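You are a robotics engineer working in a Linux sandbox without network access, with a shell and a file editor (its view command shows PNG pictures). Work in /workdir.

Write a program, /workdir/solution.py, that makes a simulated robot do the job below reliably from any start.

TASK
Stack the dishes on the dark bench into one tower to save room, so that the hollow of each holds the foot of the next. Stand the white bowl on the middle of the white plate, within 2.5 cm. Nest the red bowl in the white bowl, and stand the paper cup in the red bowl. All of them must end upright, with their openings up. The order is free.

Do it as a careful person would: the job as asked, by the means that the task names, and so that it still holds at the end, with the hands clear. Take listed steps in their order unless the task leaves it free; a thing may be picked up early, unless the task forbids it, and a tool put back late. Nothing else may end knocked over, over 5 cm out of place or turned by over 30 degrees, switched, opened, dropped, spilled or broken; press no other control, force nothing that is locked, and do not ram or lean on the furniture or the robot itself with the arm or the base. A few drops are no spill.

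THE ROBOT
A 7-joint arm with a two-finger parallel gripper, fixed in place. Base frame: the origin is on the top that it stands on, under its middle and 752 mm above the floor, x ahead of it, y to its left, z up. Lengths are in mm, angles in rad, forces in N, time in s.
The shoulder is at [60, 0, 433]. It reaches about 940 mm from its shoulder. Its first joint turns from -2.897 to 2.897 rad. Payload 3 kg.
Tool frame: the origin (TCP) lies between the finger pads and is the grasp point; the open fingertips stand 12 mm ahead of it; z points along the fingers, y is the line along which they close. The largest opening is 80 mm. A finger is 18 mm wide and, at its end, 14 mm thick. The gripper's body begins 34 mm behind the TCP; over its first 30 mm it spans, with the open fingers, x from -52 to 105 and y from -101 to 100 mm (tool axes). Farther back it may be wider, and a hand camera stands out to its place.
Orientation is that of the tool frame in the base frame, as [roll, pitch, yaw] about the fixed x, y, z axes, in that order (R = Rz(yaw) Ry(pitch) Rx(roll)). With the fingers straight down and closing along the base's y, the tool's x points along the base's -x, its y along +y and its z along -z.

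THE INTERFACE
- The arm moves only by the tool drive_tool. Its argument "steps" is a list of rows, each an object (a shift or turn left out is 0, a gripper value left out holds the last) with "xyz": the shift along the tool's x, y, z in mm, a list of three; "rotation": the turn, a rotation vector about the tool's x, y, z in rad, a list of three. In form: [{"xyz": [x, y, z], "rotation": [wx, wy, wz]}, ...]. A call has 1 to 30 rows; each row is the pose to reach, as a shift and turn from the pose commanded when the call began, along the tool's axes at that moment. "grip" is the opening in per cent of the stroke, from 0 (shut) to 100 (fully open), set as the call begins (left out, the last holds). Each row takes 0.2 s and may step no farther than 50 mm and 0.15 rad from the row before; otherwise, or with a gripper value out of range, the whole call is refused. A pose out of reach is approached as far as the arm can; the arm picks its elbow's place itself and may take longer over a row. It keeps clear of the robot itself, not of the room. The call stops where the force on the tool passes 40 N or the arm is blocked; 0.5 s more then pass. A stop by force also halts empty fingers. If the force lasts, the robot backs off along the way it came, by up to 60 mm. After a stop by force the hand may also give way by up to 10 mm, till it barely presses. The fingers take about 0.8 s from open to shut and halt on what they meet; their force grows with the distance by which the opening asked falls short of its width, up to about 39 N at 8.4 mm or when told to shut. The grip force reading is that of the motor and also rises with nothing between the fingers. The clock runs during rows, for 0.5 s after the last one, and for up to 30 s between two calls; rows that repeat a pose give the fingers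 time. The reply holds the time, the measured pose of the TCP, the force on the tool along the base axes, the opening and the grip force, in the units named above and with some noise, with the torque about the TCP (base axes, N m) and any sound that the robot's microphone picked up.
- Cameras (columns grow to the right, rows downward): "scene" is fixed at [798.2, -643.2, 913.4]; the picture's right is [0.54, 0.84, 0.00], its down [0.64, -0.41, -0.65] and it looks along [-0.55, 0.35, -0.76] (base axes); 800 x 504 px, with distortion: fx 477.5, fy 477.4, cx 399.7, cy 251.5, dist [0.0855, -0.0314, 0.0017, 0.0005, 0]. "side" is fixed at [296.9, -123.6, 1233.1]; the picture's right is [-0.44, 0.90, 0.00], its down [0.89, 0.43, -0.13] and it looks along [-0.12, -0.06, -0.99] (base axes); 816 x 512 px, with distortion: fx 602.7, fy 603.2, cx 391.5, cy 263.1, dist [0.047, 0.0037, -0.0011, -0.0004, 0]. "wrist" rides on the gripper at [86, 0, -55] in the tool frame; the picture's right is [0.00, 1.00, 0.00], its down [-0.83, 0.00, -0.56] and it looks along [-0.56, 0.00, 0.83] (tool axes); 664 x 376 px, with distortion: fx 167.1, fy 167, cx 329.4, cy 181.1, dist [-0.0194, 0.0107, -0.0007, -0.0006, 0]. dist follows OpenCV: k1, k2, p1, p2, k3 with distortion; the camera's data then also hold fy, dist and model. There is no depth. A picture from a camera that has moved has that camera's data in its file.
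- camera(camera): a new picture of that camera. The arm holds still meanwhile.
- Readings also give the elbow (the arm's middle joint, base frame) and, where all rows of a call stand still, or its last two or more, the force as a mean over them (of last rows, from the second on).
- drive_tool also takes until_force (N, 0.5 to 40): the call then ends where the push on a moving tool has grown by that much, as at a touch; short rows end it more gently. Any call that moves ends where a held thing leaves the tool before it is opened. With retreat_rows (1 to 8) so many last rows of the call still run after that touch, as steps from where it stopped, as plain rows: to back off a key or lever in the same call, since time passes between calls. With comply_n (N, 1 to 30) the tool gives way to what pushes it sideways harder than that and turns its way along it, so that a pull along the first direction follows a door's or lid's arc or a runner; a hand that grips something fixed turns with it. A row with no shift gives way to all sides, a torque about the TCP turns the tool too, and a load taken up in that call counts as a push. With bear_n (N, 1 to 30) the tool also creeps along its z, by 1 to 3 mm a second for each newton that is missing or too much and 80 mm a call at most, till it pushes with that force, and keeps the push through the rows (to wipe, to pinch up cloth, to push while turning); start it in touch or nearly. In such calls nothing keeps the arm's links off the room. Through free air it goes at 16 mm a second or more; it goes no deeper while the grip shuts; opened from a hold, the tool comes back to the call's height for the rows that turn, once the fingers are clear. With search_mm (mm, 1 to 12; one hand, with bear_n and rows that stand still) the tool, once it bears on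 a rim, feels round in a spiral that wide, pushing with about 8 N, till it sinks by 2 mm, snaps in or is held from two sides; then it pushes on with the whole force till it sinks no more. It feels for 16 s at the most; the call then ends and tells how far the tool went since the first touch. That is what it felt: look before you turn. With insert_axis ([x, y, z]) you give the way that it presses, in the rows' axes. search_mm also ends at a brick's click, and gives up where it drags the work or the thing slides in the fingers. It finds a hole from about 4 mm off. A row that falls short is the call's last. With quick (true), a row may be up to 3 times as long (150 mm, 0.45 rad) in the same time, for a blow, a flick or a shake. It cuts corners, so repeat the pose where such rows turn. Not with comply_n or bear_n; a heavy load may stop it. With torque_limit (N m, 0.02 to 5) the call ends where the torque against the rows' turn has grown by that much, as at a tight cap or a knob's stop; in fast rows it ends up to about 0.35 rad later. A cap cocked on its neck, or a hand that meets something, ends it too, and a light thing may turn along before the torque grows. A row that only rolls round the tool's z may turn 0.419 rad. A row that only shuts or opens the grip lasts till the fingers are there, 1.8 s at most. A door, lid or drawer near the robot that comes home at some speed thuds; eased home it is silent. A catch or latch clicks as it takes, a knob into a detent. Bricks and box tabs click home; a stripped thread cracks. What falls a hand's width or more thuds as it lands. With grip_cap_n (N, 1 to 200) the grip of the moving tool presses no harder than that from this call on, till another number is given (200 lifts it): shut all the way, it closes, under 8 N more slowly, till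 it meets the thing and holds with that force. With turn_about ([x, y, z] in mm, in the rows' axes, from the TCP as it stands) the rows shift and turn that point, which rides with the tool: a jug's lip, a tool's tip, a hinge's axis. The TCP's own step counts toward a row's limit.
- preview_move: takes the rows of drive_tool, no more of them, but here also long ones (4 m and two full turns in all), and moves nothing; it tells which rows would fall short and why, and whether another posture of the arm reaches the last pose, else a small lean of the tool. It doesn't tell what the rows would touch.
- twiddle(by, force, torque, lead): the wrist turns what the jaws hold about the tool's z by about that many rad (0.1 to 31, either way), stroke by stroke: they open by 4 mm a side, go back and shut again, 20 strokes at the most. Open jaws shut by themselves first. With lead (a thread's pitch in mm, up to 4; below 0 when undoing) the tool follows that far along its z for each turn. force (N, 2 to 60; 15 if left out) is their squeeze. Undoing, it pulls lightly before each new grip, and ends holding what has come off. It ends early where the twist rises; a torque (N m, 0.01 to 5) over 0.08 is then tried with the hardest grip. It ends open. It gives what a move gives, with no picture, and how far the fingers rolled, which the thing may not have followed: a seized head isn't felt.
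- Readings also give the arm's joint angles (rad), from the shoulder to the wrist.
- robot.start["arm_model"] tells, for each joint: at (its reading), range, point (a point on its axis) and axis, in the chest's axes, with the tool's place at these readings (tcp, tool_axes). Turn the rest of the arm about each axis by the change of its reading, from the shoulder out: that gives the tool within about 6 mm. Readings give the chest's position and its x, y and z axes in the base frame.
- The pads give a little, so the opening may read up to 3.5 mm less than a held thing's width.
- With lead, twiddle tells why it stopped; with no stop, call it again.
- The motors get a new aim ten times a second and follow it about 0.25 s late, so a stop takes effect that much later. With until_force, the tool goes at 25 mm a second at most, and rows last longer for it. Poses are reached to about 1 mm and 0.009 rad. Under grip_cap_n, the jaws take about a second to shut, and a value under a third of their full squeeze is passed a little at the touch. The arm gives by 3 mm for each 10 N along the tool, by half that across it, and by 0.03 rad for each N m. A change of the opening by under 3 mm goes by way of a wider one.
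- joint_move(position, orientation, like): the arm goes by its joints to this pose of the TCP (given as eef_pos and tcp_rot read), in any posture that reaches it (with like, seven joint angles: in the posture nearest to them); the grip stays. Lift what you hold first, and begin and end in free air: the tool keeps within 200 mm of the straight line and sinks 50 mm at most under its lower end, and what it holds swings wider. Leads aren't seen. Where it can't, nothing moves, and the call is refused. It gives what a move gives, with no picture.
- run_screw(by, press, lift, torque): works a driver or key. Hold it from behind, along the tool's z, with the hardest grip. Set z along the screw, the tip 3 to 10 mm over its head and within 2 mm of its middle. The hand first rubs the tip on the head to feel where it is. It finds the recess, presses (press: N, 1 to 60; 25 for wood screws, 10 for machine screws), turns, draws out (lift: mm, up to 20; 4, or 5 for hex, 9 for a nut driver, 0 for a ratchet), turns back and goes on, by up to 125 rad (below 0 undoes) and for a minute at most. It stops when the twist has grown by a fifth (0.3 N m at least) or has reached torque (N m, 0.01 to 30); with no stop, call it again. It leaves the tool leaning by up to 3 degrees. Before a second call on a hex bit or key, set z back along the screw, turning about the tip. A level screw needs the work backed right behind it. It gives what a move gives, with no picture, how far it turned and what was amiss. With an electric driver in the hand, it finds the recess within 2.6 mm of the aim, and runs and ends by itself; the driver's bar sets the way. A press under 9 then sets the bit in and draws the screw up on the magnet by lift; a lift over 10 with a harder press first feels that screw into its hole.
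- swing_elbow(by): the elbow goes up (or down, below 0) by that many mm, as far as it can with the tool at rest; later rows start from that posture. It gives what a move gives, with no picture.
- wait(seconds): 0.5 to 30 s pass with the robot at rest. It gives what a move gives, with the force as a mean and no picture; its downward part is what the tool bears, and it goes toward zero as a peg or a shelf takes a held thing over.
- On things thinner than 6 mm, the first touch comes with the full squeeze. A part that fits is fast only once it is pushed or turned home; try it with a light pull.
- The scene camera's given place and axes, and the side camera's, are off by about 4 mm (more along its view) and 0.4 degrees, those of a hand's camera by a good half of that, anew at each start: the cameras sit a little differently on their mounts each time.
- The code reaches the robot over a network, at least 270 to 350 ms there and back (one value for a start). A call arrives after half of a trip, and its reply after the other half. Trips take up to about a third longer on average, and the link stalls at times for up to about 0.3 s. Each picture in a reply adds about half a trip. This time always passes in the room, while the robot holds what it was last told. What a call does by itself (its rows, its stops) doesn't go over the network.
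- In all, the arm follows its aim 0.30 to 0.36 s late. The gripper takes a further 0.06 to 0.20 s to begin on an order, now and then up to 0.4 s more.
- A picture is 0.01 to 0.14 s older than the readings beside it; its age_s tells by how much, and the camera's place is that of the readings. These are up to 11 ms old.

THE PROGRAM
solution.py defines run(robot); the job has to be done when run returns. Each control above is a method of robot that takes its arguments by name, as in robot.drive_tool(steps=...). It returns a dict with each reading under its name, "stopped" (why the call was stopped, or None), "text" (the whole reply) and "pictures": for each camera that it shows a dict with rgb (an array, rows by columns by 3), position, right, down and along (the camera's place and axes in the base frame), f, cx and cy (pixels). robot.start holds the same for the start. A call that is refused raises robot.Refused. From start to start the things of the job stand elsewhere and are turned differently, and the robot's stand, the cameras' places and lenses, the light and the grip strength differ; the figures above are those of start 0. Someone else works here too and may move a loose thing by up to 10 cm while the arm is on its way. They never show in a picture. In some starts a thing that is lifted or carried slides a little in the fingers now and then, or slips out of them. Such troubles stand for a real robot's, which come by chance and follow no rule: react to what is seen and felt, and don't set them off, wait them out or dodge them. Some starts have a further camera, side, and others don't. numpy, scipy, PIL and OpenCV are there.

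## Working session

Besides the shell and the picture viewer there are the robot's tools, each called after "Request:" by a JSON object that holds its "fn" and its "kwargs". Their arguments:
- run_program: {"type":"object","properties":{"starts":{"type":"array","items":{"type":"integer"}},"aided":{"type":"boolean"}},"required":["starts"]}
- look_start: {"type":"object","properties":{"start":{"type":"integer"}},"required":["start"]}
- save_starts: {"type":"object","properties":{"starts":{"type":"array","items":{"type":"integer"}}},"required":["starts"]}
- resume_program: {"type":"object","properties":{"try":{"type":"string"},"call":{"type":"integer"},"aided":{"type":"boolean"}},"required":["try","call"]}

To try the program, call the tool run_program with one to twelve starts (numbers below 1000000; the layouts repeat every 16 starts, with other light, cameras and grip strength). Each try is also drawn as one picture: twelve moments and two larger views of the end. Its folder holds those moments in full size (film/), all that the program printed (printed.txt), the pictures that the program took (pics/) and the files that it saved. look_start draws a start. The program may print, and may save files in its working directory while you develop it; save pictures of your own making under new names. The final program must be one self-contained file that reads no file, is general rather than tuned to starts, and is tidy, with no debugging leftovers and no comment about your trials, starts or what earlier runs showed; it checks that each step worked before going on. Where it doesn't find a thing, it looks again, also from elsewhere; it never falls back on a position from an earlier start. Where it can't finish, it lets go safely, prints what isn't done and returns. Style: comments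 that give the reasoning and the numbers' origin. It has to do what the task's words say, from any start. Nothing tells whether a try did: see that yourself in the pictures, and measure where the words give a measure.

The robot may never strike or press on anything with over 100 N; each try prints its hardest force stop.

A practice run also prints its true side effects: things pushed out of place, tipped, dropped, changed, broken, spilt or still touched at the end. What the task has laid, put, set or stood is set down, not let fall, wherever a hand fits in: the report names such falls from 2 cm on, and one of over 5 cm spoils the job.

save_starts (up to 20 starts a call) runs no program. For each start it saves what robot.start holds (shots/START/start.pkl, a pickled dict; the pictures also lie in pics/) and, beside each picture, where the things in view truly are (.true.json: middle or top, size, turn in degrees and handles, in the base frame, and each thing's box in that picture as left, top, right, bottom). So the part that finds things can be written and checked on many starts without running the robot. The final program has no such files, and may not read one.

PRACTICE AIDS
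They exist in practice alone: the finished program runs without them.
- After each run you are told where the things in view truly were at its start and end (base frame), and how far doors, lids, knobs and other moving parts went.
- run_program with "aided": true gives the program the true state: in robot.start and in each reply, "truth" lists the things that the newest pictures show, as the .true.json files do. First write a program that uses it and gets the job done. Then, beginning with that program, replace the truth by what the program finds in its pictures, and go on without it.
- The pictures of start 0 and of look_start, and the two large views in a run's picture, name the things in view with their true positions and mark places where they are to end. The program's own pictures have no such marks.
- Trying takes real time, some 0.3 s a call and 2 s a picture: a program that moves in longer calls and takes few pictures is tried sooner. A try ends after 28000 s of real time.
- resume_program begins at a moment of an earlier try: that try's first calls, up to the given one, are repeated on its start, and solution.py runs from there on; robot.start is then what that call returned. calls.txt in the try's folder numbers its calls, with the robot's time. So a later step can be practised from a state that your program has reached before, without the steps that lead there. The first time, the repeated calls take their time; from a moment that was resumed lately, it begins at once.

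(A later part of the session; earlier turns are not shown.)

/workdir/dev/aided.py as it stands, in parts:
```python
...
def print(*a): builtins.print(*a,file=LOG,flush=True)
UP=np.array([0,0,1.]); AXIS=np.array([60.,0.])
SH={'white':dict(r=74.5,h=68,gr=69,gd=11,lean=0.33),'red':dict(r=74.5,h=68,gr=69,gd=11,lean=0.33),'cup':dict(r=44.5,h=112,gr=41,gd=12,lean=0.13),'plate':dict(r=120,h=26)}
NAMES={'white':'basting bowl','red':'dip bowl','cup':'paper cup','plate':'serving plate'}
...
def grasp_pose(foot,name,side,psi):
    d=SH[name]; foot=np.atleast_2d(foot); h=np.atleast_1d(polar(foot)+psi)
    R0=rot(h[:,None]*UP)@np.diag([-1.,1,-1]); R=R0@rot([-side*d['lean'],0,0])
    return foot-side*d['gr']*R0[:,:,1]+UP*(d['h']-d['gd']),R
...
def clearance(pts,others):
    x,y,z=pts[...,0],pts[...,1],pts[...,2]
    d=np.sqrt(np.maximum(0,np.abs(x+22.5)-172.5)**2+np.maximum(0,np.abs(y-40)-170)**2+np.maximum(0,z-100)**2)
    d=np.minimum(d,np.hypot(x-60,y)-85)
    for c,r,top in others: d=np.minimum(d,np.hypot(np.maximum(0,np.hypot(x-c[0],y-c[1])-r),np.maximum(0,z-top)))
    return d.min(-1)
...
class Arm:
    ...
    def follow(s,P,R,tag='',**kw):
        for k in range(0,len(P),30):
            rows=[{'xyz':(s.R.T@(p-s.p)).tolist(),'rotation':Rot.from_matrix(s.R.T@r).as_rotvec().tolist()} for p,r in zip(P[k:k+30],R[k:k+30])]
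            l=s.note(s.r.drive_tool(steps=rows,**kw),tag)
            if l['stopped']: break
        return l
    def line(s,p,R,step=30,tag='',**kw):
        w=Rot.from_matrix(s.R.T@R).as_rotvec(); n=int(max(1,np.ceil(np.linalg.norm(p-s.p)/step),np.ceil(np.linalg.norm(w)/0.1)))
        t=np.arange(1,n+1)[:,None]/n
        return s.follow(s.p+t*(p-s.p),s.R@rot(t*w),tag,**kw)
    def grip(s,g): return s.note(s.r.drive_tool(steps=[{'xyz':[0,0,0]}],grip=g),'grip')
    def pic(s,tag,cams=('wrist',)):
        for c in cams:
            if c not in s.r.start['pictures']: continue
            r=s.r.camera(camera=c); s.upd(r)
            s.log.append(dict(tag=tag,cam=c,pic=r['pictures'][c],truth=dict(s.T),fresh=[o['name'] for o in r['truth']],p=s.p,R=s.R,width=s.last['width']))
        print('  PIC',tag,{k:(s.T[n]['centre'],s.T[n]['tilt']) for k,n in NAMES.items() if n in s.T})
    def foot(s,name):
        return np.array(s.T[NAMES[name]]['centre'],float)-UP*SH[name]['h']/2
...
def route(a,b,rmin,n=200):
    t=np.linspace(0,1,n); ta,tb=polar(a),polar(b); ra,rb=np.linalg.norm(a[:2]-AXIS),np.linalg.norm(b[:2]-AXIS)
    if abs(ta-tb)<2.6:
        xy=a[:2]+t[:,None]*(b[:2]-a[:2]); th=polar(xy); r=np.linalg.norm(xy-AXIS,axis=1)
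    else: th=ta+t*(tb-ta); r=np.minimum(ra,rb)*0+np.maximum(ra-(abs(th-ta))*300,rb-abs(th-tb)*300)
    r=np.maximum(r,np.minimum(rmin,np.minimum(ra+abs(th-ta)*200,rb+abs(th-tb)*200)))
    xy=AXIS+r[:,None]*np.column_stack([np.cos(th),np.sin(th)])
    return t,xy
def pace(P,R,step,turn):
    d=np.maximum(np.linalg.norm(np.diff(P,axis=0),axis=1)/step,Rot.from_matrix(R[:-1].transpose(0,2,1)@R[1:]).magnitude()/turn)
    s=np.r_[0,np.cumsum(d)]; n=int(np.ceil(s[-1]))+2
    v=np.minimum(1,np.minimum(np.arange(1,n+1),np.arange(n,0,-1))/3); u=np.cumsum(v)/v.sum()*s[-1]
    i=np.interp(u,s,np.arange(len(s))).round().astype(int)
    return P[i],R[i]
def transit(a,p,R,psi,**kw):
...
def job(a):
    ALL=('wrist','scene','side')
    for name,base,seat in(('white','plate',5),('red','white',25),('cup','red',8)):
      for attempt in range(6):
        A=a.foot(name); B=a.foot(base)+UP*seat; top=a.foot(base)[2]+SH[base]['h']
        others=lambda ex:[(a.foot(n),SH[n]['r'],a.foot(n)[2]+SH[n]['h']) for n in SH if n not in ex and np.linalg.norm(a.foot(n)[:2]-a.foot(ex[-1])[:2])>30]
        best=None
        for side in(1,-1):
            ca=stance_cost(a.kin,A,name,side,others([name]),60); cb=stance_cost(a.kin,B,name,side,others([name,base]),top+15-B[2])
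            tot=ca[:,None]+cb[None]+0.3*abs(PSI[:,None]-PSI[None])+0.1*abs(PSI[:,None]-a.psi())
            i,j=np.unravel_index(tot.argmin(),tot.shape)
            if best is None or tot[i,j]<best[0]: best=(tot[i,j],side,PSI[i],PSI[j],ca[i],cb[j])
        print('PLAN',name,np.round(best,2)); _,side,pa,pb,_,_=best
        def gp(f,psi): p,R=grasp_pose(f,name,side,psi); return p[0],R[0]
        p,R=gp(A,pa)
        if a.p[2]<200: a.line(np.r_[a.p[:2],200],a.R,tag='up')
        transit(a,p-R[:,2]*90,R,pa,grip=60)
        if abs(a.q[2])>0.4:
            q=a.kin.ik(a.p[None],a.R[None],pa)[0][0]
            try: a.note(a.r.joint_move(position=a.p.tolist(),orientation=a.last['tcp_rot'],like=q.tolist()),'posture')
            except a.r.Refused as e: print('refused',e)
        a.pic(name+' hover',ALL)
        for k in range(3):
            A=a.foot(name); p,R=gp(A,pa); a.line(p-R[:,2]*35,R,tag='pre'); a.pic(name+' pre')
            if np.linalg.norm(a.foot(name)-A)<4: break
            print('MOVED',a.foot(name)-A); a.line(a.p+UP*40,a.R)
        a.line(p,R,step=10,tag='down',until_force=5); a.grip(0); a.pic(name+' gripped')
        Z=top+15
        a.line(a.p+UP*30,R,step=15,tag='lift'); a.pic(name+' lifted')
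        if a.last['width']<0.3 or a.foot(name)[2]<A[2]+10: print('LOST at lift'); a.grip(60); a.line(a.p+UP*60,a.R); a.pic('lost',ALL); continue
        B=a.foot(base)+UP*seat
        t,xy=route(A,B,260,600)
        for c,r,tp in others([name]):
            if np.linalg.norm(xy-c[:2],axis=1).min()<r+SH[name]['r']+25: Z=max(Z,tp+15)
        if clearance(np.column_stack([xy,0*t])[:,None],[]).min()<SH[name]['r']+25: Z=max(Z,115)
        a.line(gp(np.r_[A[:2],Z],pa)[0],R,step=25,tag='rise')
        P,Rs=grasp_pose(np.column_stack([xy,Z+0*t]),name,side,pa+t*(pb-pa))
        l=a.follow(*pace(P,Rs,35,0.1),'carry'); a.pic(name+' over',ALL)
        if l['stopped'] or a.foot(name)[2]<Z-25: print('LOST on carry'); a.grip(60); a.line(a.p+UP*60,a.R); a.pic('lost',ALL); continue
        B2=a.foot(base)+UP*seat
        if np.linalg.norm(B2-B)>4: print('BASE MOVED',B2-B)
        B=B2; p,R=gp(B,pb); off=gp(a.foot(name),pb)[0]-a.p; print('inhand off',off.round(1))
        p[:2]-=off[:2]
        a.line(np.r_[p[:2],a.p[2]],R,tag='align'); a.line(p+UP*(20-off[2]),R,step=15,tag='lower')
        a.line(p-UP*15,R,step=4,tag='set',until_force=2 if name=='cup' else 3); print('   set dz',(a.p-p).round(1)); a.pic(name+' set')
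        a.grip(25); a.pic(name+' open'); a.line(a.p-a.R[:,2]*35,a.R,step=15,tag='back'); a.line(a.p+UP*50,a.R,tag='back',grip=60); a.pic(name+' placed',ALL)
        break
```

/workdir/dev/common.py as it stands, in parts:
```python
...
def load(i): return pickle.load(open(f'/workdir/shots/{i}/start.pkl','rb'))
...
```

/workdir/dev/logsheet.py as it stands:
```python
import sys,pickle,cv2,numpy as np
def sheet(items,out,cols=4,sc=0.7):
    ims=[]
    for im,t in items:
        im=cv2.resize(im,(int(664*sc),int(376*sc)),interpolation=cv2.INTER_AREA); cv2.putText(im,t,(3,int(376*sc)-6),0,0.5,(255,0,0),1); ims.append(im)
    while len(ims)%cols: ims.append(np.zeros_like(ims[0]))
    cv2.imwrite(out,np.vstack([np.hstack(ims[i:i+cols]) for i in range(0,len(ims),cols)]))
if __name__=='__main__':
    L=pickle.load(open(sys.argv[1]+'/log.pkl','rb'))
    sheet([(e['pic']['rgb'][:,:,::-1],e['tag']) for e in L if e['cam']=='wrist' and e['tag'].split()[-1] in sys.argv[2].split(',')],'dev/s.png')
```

View /workdir/dev/s.png

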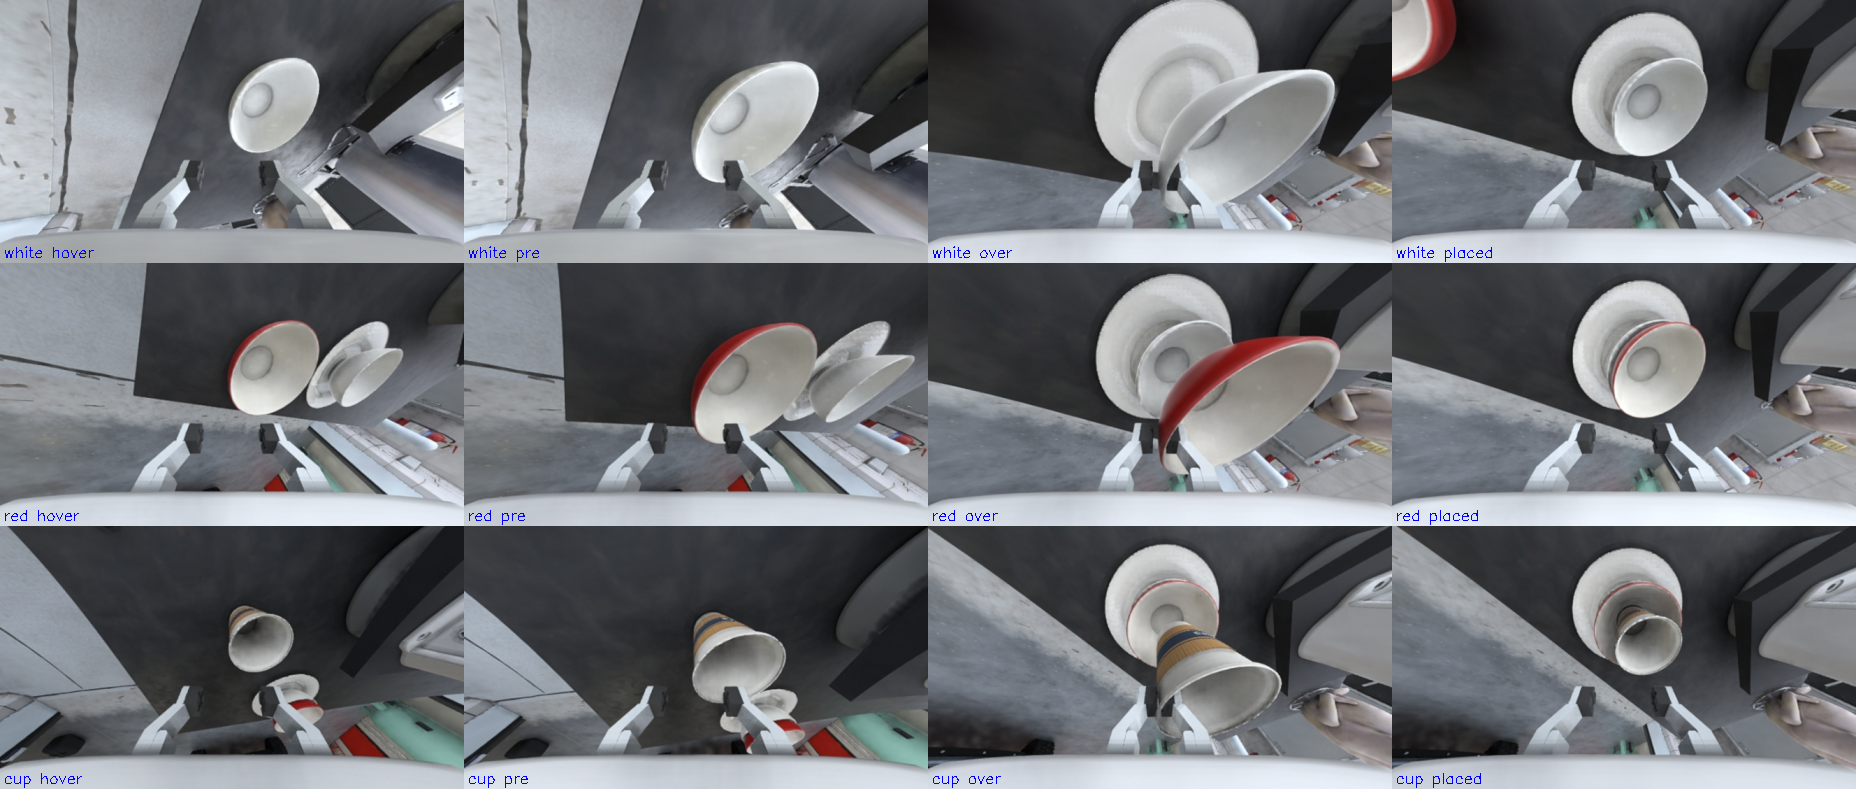

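```bash
cd /workdir; python3 - <<'E'
s=open('dev/aided.py').read()
import re
s=re.sub(r"SH=\{.*\n","SH={'white':dict(r=74.5,h=68,gr=70,gd=18,lean=0.3),'red':dict(r=74.5,h=68,gr=71,gd=14,lean=0.3),'cup':dict(r=44.5,h=112,gr=40.5,gd=20,lean=0.13),'plate':dict(r=120,h=26)}\n",s,1)
a=s.index("        Z=top+15"); b=s.index("        B2=a.foot(base)")
s=s[:a]+'''        B=a.foot(base)+UP*seat
        t,xy=route(A,B,260,600); sd=np.r_[0,np.cumsum(np.linalg.norm(np.diff(xy,axis=0),axis=1))]; z=np.full(len(t),max(50.,A[2]+30))
        for c,r,tp in others([name])+[(a.foot(base),SH[base]['r'],top)]:
            z=np.maximum(z,tp+35-np.maximum(0,np.linalg.norm(xy-c[:2],axis=1)-r-SH[name]['r']-40))
        z=np.maximum(z,135-1.5*np.maximum(0,clearance(np.column_stack([xy,0*t])[:,None],[])-SH[name]['r']-15)) if clearance(np.column_stack([xy,0*t])[:,None],[]).min()<SH[name]['r']+15 else z
        F=np.vstack([np.linspace(A,np.r_[A[:2],z[0]],100),np.column_stack([xy,z])])
        P,Rs=grasp_pose(F,name,side,pa+np.r_[np.zeros(100),t]*(pb-pa))
        l=a.follow(*pace(P,Rs,35,0.1),'carry'); a.pic(name+' over',('wrist','scene'))
        if l['stopped'] or a.last['width']<0.5: print('LOST on carry',a.T[NAMES[name]]); a.line(a.p+UP*60,a.R,grip=60); a.pic('lost',ALL); print('LOST',a.T[NAMES[name]]); continue
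'''+s[b:]
s=s.replace("a.grip(0); a.pic(name+' gripped')","a.grip(0)")
s=s.replace("a.line(np.r_[p[:2],a.p[2]],R,tag='align'); a.line(p+UP*(20-off[2]),R,step=15,tag='lower')","a.line(np.r_[p[:2],a.p[2]],R,tag='align'); a.line(p+UP*(15-off[2]),R,step=20,tag='lower')")
s=s.replace("a.grip(25); a.pic(name+' open'); a.line(a.p-a.R[:,2]*35,a.R,step=15,tag='back'); a.line(a.p+UP*50","a.grip(30); a.line(a.p-a.R[:,2]*45,a.R,step=15,tag='back'); a.line(a.p+UP*50")
s=s.replace("a.line(p-R[:,2]*35,R,tag='pre')","a.line(p-R[:,2]*50,R,tag='pre')").replace("transit(a,p-R[:,2]*90","transit(a,p-R[:,2]*110")
s=s.replace("a.pic(name+' hover',ALL)","a.pic(name+' hover',ALL); print('MOVED',a.foot(name)-A) if np.linalg.norm(a.foot(name)-A)>4 else 0")
s=s.replace("        A=a.foot(name); B=a.foot(base)+UP*seat; top","        if a.T[NAMES[name]]['tilt']>10: print('LOST toppled'); return\n        A=a.foot(name); B=a.foot(base)+UP*seat; top")
open('dev/aided.py','w').write(s)
E
cp dev/aided.py solution.py
cat > dev/summ.sh <<'E'
for d in "$@"; do echo -n "$(basename $d): "; grep "MOVED\|LOST\|inhand\|set dz\|refused\|^carry\|^grip.* w [0-9.]* [1-4][0-9]" $d/log.txt | sed 's/^\(carry\|grip\).* w \([0-9.]*\) .*/\1\2/; s/inhand off/in/; s/set dz \[.* \(-\?[0-9.]*\) *\]/set \1/; s/.size.*.tilt/tilt/' | tr -s ' ' | tr '\n' ';' ; echo; done
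E
```

```text
<stdin>:3: DeprecationWarning: 'count' is passed as positional argument
```

Request:
{"fn": "run_program", "kwargs": {"starts": [0,4,6,9,11,12,13,14,15,18,26,24], "aided": true}}

```text
start 0: the program ran to its end; ended at 93 s after 67 calls; force stops 0; side effects: none; picture: runs/007_start0/film.png
truly, at the start (base frame, mm): basting bowl middle [277.0, 105.0, 34.0], turned 10.0 degrees; serving plate middle [101.0, -313.0, 13.0], turned -40.0 degrees; dip bowl middle [296.0, -630.0, 34.0], turned -141.0 degrees; paper cup middle [97.0, -630.0, 56.0], turned -72.0 degrees
truly, at the end (base frame, mm): basting bowl middle [99.0, -313.0, 39.0], turned -102.0 degrees; serving plate middle [101.0, -313.0, 13.0], turned -40.0 degrees; dip bowl middle [99.0, -314.0, 64.0], turned -155.0 degrees; paper cup middle [97.0, -315.0, 94.0], turned -66.0 degrees

start 4: the program ran to its end; ended at 101 s after 67 calls; force stops 0; side effects: none; picture: runs/007_start4/film.png
truly, at the start (base frame, mm): basting bowl middle [59.0, 511.0, 34.0], turned -94.0 degrees; serving plate middle [336.0, 195.0, 13.0], turned -1.0 degrees; dip bowl middle [625.0, -49.0, 34.0], turned -161.0 degrees; paper cup middle [390.0, -177.0, 56.0], turned 31.0 degrees
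truly, at the end (base frame, mm): basting bowl middle [335.0, 195.0, 39.0], turned -148.0 degrees; serving plate middle [336.0, 195.0, 13.0], turned -1.0 degrees; dip bowl middle [336.0, 195.0, 64.0], turned -119.0 degrees; paper cup middle [336.0, 196.0, 94.0], turned 93.0 degrees
truly, parts that move: yellow lighter trigger slides from 0 (shut) to 9 (open) mm: -0 at the start, -0 to -0 on the way, -0 at the end

start 6: the program ran to its end; ended at 99 s after 70 calls; force stops 0; side effects: none; picture: runs/007_start6/film.png
truly, at the start (base frame, mm): basting bowl middle [641.0, 341.0, 34.0], turned -25.0 degrees; serving plate middle [511.0, 106.0, 13.0], turned 63.0 degrees; dip bowl middle [208.0, -249.0, 34.0], turned -148.0 degrees; paper cup middle [293.0, 304.0, 56.0], turned -8.0 degrees; lifting hook middle [467.0, 634.0, 7.0], turned 41.0 degrees; frying pot middle [170.0, 789.0, 194.0], turned -132.0 degrees
truly, at the end (base frame, mm): basting bowl middle [511.0, 107.0, 39.0], turned -41.0 degrees; serving plate middle [511.0, 106.0, 13.0], turned 63.0 degrees; dip bowl middle [511.0, 105.0, 64.0], turned -71.0 degrees; paper cup middle [511.0, 105.0, 94.0], turned -46.0 degrees

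start 9: the program ran to its end; ended at 102 s after 70 calls; force stops 0; side effects: none; picture: runs/007_start9/film.png
truly, at the start (base frame, mm): basting bowl middle [383.0, 176.0, 34.0], turned -140.0 degrees; serving plate middle [351.0, -87.0, 13.0], turned -87.0 degrees; dip bowl middle [332.0, -449.0, 34.0], turned -92.0 degrees; paper cup middle [83.0, -417.0, 56.0], turned 156.0 degrees
truly, at the end (base frame, mm): basting bowl middle [352.0, -87.0, 39.0], turned 176.0 degrees; serving plate middle [351.0, -87.0, 13.0], turned -87.0 degrees; dip bowl middle [352.0, -88.0, 64.0], turned -57.0 degrees; paper cup middle [352.0, -88.0, 94.0], turned -136.0 degrees
truly, parts that move: yellow lighter trigger slides from 0 (shut) to 9 (open) mm: -0 at the start, -0 to -0 on the way, -0 at the end

start 11: the program ran to its end; ended at 94 s after 67 calls; force stops 0; side effects: none; picture: runs/007_start11/film.png
truly, at the start (base frame, mm): basting bowl middle [876.0, 212.0, 34.0], turned 54.0 degrees; serving plate middle [432.0, 222.0, 13.0], turned 87.0 degrees; dip bowl middle [372.0, -40.0, 34.0], turned 15.0 degrees; paper cup middle [293.0, 462.0, 56.0], turned 176.0 degrees
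truly, at the end (base frame, mm): basting bowl middle [433.0, 222.0, 39.0], turned 70.0 degrees; serving plate middle [432.0, 222.0, 13.0], turned 87.0 degrees; dip bowl middle [433.0, 222.0, 64.0], turned 50.0 degrees; paper cup middle [433.0, 222.0, 94.0], turned 142.0 degrees; lifting hook middle [828.0, 468.0, 7.0], turned -4.0 degrees
truly, parts that move: yellow lighter trigger slides from 0 (shut) to 9 (open) mm: -0 at the start, -0 to -0 on the way, -0 at the end

start 12: the program ran to its end; ended at 98 s after 70 calls; force stops 0; side effects: none; picture: runs/007_start12/film.png
truly, at the start (base frame, mm): basting bowl middle [258.0, 540.0, 34.0], turned -73.0 degrees; serving plate middle [315.0, 181.0, 13.0], turned -12.0 degrees; dip bowl middle [424.0, -89.0, 34.0], turned -39.0 degrees; paper cup middle [191.0, -185.0, 56.0], turned 19.0 degrees
truly, at the end (base frame, mm): basting bowl middle [315.0, 182.0, 39.0], turned -106.0 degrees; serving plate middle [315.0, 181.0, 13.0], turned -12.0 degrees; dip bowl middle [316.0, 181.0, 64.0], turned 2.0 degrees; paper cup middle [316.0, 181.0, 94.0], turned 143.0 degrees

start 13: the program ran to its end; ended at 115 s after 70 calls; force stops 0; side effects: none; picture: runs/007_start13/film.png
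truly, at the start (base frame, mm): basting bowl middle [18.0, -481.0, 34.0], turned 176.0 degrees; serving plate middle [224.0, -241.0, 13.0], turned -81.0 degrees; dip bowl middle [53.0, 312.0, 34.0], turned 38.0 degrees; paper cup middle [363.0, 129.0, 56.0], turned -76.0 degrees
truly, at the end (base frame, mm): basting bowl middle [225.0, -241.0, 39.0], turned -143.0 degrees; serving plate middle [224.0, -241.0, 13.0], turned -81.0 degrees; dip bowl middle [225.0, -242.0, 64.0], turned -113.0 degrees; paper cup middle [225.0, -243.0, 94.0], turned -155.0 degrees; lifting hook middle [418.0, -578.0, 7.0], turned -94.0 degrees
truly, parts that move: yellow lighter trigger slides from 0 (shut) to 9 (open) mm: -0 at the start, -0 to -0 on the way, -0 at the end

start 14: the program ran to its end; ended at 89 s after 68 calls; force stops 0; side effects: none; picture: runs/007_start14/film.png
truly, at the start (base frame, mm): basting bowl middle [400.0, 49.0, 34.0], turned -74.0 degrees; serving plate middle [535.0, 295.0, 13.0], turned 53.0 degrees; dip bowl middle [683.0, 609.0, 34.0], turned 46.0 degrees; paper cup middle [750.0, 119.0, 56.0], turned -148.0 degrees; lifting hook middle [382.0, -280.0, 7.0], turned -139.0 degrees
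truly, at the end (base frame, mm): basting bowl middle [535.0, 296.0, 39.0], turned -48.0 degrees; serving plate middle [535.0, 295.0, 13.0], turned 53.0 degrees; dip bowl middle [535.0, 295.0, 64.0], turned 35.0 degrees; paper cup middle [534.0, 295.0, 94.0], turned -116.0 degrees
truly, parts that move: yellow lighter trigger slides from 0 (shut) to 9 (open) mm: -0 at the start, -0 to -0 on the way, -0 at the end

start 15: the program ran to its end; ended at 106 s after 70 calls; force stops 0; side effects: none; picture: runs/007_start15/film.png
truly, at the start (base frame, mm): basting bowl middle [189.0, -406.0, 34.0], turned 114.0 degrees; serving plate middle [358.0, -83.0, 13.0], turned -28.0 degrees; dip bowl middle [102.0, 372.0, 34.0], turned -23.0 degrees; paper cup middle [396.0, 194.0, 56.0], turned -166.0 degrees
truly, at the end (base frame, mm): basting bowl middle [358.0, -84.0, 39.0], turned 161.0 degrees; serving plate middle [358.0, -83.0, 13.0], turned -28.0 degrees; dip bowl middle [358.0, -84.0, 64.0], turned -122.0 degrees; paper cup middle [357.0, -84.0, 94.0], turned 150.0 degrees; lifting hook middle [468.0, -528.0, 7.0], turned -94.0 degrees; stained sheet pan middle [792.0, -58.0, 13.0], turned 91.0 degrees
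truly, parts that move: yellow lighter trigger slides from 0 (shut) to 9 (open) mm: -0 at the start, -0 to -0 on the way, -0 at the end

start 18: the program ran to its end; ended at 90 s after 68 calls; force stops 0; side effects: none; picture: runs/007_start18/film.png
truly, at the start (base frame, mm): basting bowl middle [306.0, 157.0, 34.0], turned 9.0 degrees; serving plate middle [399.0, 448.0, 13.0], turned 122.0 degrees; dip bowl middle [649.0, 662.0, 34.0], turned -60.0 degrees; paper cup middle [705.0, 378.0, 56.0], turned 162.0 degrees
truly, at the end (base frame, mm): basting bowl middle [400.0, 450.0, 39.0], turned 31.0 degrees; serving plate middle [399.0, 448.0, 13.0], turned 122.0 degrees; dip bowl middle [400.0, 450.0, 64.0], turned -44.0 degrees; paper cup middle [401.0, 450.0, 94.0], turned -174.0 degrees
truly, parts that move: yellow lighter trigger slides from 0 (shut) to 9 (open) mm: -0 at the start, -0 to -0 on the way, -0 at the end

start 26: the program ran to its end; ended at 93 s after 66 calls; force stops 0; side effects: none; picture: runs/007_start26/film.png
truly, at the start (base frame, mm): basting bowl middle [283.0, 317.0, 34.0], turned -141.0 degrees; serving plate middle [266.0, -31.0, 13.0], turned -101.0 degrees; dip bowl middle [391.0, -302.0, 34.0], turned 73.0 degrees; paper cup middle [121.0, -272.0, 56.0], turned 26.0 degrees
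truly, at the end (base frame, mm): basting bowl middle [267.0, -30.0, 39.0], turned 155.0 degrees; serving plate middle [266.0, -31.0, 13.0], turned -101.0 degrees; dip bowl middle [268.0, -31.0, 64.0], turned 109.0 degrees; paper cup middle [269.0, -32.0, 94.0], turned 96.0 degrees
truly, parts that move: yellow lighter trigger slides from 0 (shut) to 9 (open) mm: -0 at the start, -0 to -0 on the way, -0 at the end

start 24: the program ran to its end; ended at 90 s after 68 calls; force stops 0; side effects: none; picture: runs/007_start24/film.png
truly, at the start (base frame, mm): basting bowl middle [333.0, 105.0, 34.0], turned 130.0 degrees; serving plate middle [624.0, 100.0, 13.0], turned -1.0 degrees; dip bowl middle [927.0, 166.0, 34.0], turned -110.0 degrees; paper cup middle [846.0, -110.0, 56.0], turned -43.0 degrees
truly, at the end (base frame, mm): basting bowl middle [625.0, 99.0, 39.0], turned 118.0 degrees; serving plate middle [624.0, 100.0, 13.0], turned -1.0 degrees; dip bowl middle [626.0, 97.0, 64.0], turned -114.0 degrees; paper cup middle [627.0, 98.0, 94.0], turned -26.0 degrees
truly, parts that move: yellow lighter trigger slides from 0 (shut) to 9 (open) mm: -0 at the start, -0 to -0 on the way, -0 at the end
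```

```bash
cd /workdir; bash dev/summ.sh runs/007_*
```

```text
007_start0: grip10.8;carry9.9;in [ 1.2 0.6 -1.3]; set 4.2;grip11.5;carry11.5;in [ 0.5 -0.1 0.5]; set 2.9;grip2.9;carry2.6;in [-1.5 -1.2 -1.4]; set 1.9;
007_start11: grip11.3;carry11.3;in [-0.4 0.9 -0.6]; set 1.8;grip10.9;carry10.9;in [ 0.5 1.3 -0.4]; set 3.1;grip4.7;carry4.6;in [ 1.2 -1.4 1.2]; set -1.7;
007_start12: grip10.4;carry10.5;in [ 2. -1.2 -1.9]; set 2.7;MOVED [-22. 47. 0.];grip11.5;carry11.5;in [-1.4 1.3 -1.1]; set 2.9;grip3.4;carry3.3;in [1. 1.1 0.6]; set ;
007_start13: grip10.1;carry10.1;in [-1.9 -0.4 -1.4]; set 0.7;grip11.2;carry4.4;carry4.4;in [ 0.9 -0.8 -8.2]; set 10.7;grip4.5;carry4.2;in [ 0.5 -0.6 0.9]; set -0.6;
007_start14: grip10.0;carry10.0;in [-1.3 -1.3 -0.9]; set 0.9;grip11.2;carry11.2;in [0.4 0.7 1.1]; set 3.1;MOVED [-49. -65. 0.];grip4.5;carry4.3;in [-0.9 -0.6 0.7]; set -0.8;
007_start15: MOVED [34. 45. 0.];grip10.7;carry10.1;in [-1.2 1.2 -2.2]; set 1.7;grip9.9;carry9.9;in [ 0.6 -0.2 0.4]; set 2.8;grip2.8;carry2.8;in [1.4 0.7 1.8]; set -2.3;
007_start18: MOVED [-74. -48. 0.];grip10.8;carry10.8;in [ 2.4 -0.1 -3.6]; set 0.9;grip11.8;carry11.8;in [-0.3 0. 0.1]; set 3.3;grip3.8;carry3.8;in [-0.9 -0.2 0.5]; set ;
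007_start24: MOVED [59. 14. 0.];grip11.3;carry11.0;in [-0.8 1.4 -2.3]; set 1.6;grip11.5;carry11.1;in [ 1. 0.2 -3.5]; set 2.6;grip4.2;carry4.2;in [-1. -0.4 -1.8]; set 1.5;
007_start26: grip10.9;carry10.9;in [ 0.6 1.4 -1.4]; set 0.6;grip11.6;carry11.6;in [ 0.1 0.5 -1.1]; set 2.7;grip3.2;carry3.2;in [ 0.7 0.4 -0.4]; set 0.1;
007_start4: grip10.0;carry10.0;in [ 0.5 0.5 -0.1]; set 0.7;grip9.9;carry9.9;in [ 2. -0. 0.]; set ;grip4.4;carry4.4;in [ 1.3 -0.5 -0.2]; set 0.1;
007_start6: grip10.1;carry10.1;in [ 1.6 -0.6 -1. ]; set 0.8;MOVED [-51. 24. 0.];grip10.2;carry10.0;in [-2.6 2.4 0. ]; set 3.2;grip3.2;carry3.2;in [ 0.7 0.9 -0.4]; set 0.6;
007_start9: grip11.3;carry11.2;in [-1.2 -0.8 -1. ]; set 0.4;MOVED [16. 61. 0.];grip11.3;carry11.3;in [-0.4 0.4 -0.8]; set 2.5;grip3.6;carry3.6;in [ 1.5 -1.2 1.2]; set -1.7;
```

```bash
cd /workdir; cat > dev/vis0.py <<'E'
import numpy as np, cv2
from scipy.spatial.transform import Rotation
UP=np.array([0.,0,1])
def unit(v): return v/(np.linalg.norm(v,axis=-1,keepdims=True)+1e-9)
def dot(a,b): return (a*b).sum(-1)
class Shape:
    def __init__(s,wall,lip,foot):
        s.wall=np.array(wall,float); s.lip=lip; s.radius,s.height=s.wall[-1]; s.foot=foot
        s.h=np.linspace(s.wall[0,1],s.height,22)[1:-1]; s.r=s.radius_at(s.h); s.slope=(s.radius_at(s.h+3)-s.radius_at(s.h-3))/6
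    def radius_at(s,h): return np.interp(h,s.wall[:,1],s.wall[:,0])
BOWL=Shape([(32,0),(33,5),(44,12),(56,24),(65,38),(71,53),(75,68)],2,False)
CUP=Shape([(30,0),(44,112)],1.5,True)
PLATE=Shape([(70,0),(120,26)],2,False)
class View:
    def __init__(s,p):
        s.eye=np.array(p['position'],float); s.axes=np.array([p['right'],p['down'],p['along']],float); s.p=p
        s.log=np.log(cv2.GaussianBlur(p['rgb'].astype(np.float32),(0,0),0.7)+15)
    def project(s,X):
        p=s.p; x,y,z=np.moveaxis((X-s.eye)@s.axes.T,-1,0); z=np.maximum(z,1e-3); x=x/z;y=y/z
        k1,k2,p1,p2,k3=p['dist']; r2=x*x+y*y; g=1+r2*(k1+r2*(k2+r2*k3))
        return np.stack([p['cx']+p['f']*(x*g+2*p1*x*y+p2*(r2+2*x*x)),p['cy']+p['fy']*(y*g+p1*(r2+2*y*y)+2*p2*x*y)],-1)
def outline(sh,foot,axis,eye):
    to=eye-foot; hc=to@axis; e1=to-hc*axis; d=np.linalg.norm(e1); e1=e1/d; e2=np.cross(axis,e1)
    a=np.linspace(0,2*np.pi,64,endpoint=False)[:,None]; out=np.cos(a)*e1+np.sin(a)*e2; tan=np.cross(axis,out)
    X=foot+(sh.height-sh.lip)*axis+(sh.radius-sh.lip)*out; n=unit(np.cross(tan,eye-X)); n*=np.sign(dot(n,out))[:,None]; X=X+sh.lip*n
    return X,n
E
python3 - <<'E'
import sys;sys.path.insert(0,'dev')
from vis0 import *; import pickle
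from logsheet import sheet
N={'white':('basting bowl',BOWL),'red':('dip bowl',BOWL),'cup':('paper cup',CUP),'plate':('serving plate',PLATE)}
L=pickle.load(open('runs/007_start11/log.pkl','rb')); ims=[]
for e in L:
    if e['cam']=='wrist' and e['tag'] in('white pre','red over','cup over','cup placed'):
        v=View(e['pic']); im=cv2.resize(e['pic']['rgb'][:,:,::-1],None,fx=2,fy=2,interpolation=cv2.INTER_CUBIC)
        for k,(n,sh) in N.items():
            f=np.array(e['truth'][n]['centre'])-UP*sh.height/2
            X,_=outline(sh,f,UP,v.eye)
            for u in v.project(X): 
                if np.abs(u).max()<2000: cv2.circle(im,tuple((u*2+.5).round().astype(int)),1,(0,255,0),-1)
        ims.append(im[:660,300:1250])
cv2.imwrite('dev/s.png',np.vstack([np.hstack(ims[:2]),np.hstack(ims[2:4])]))
E
```

```text
(no output)
```

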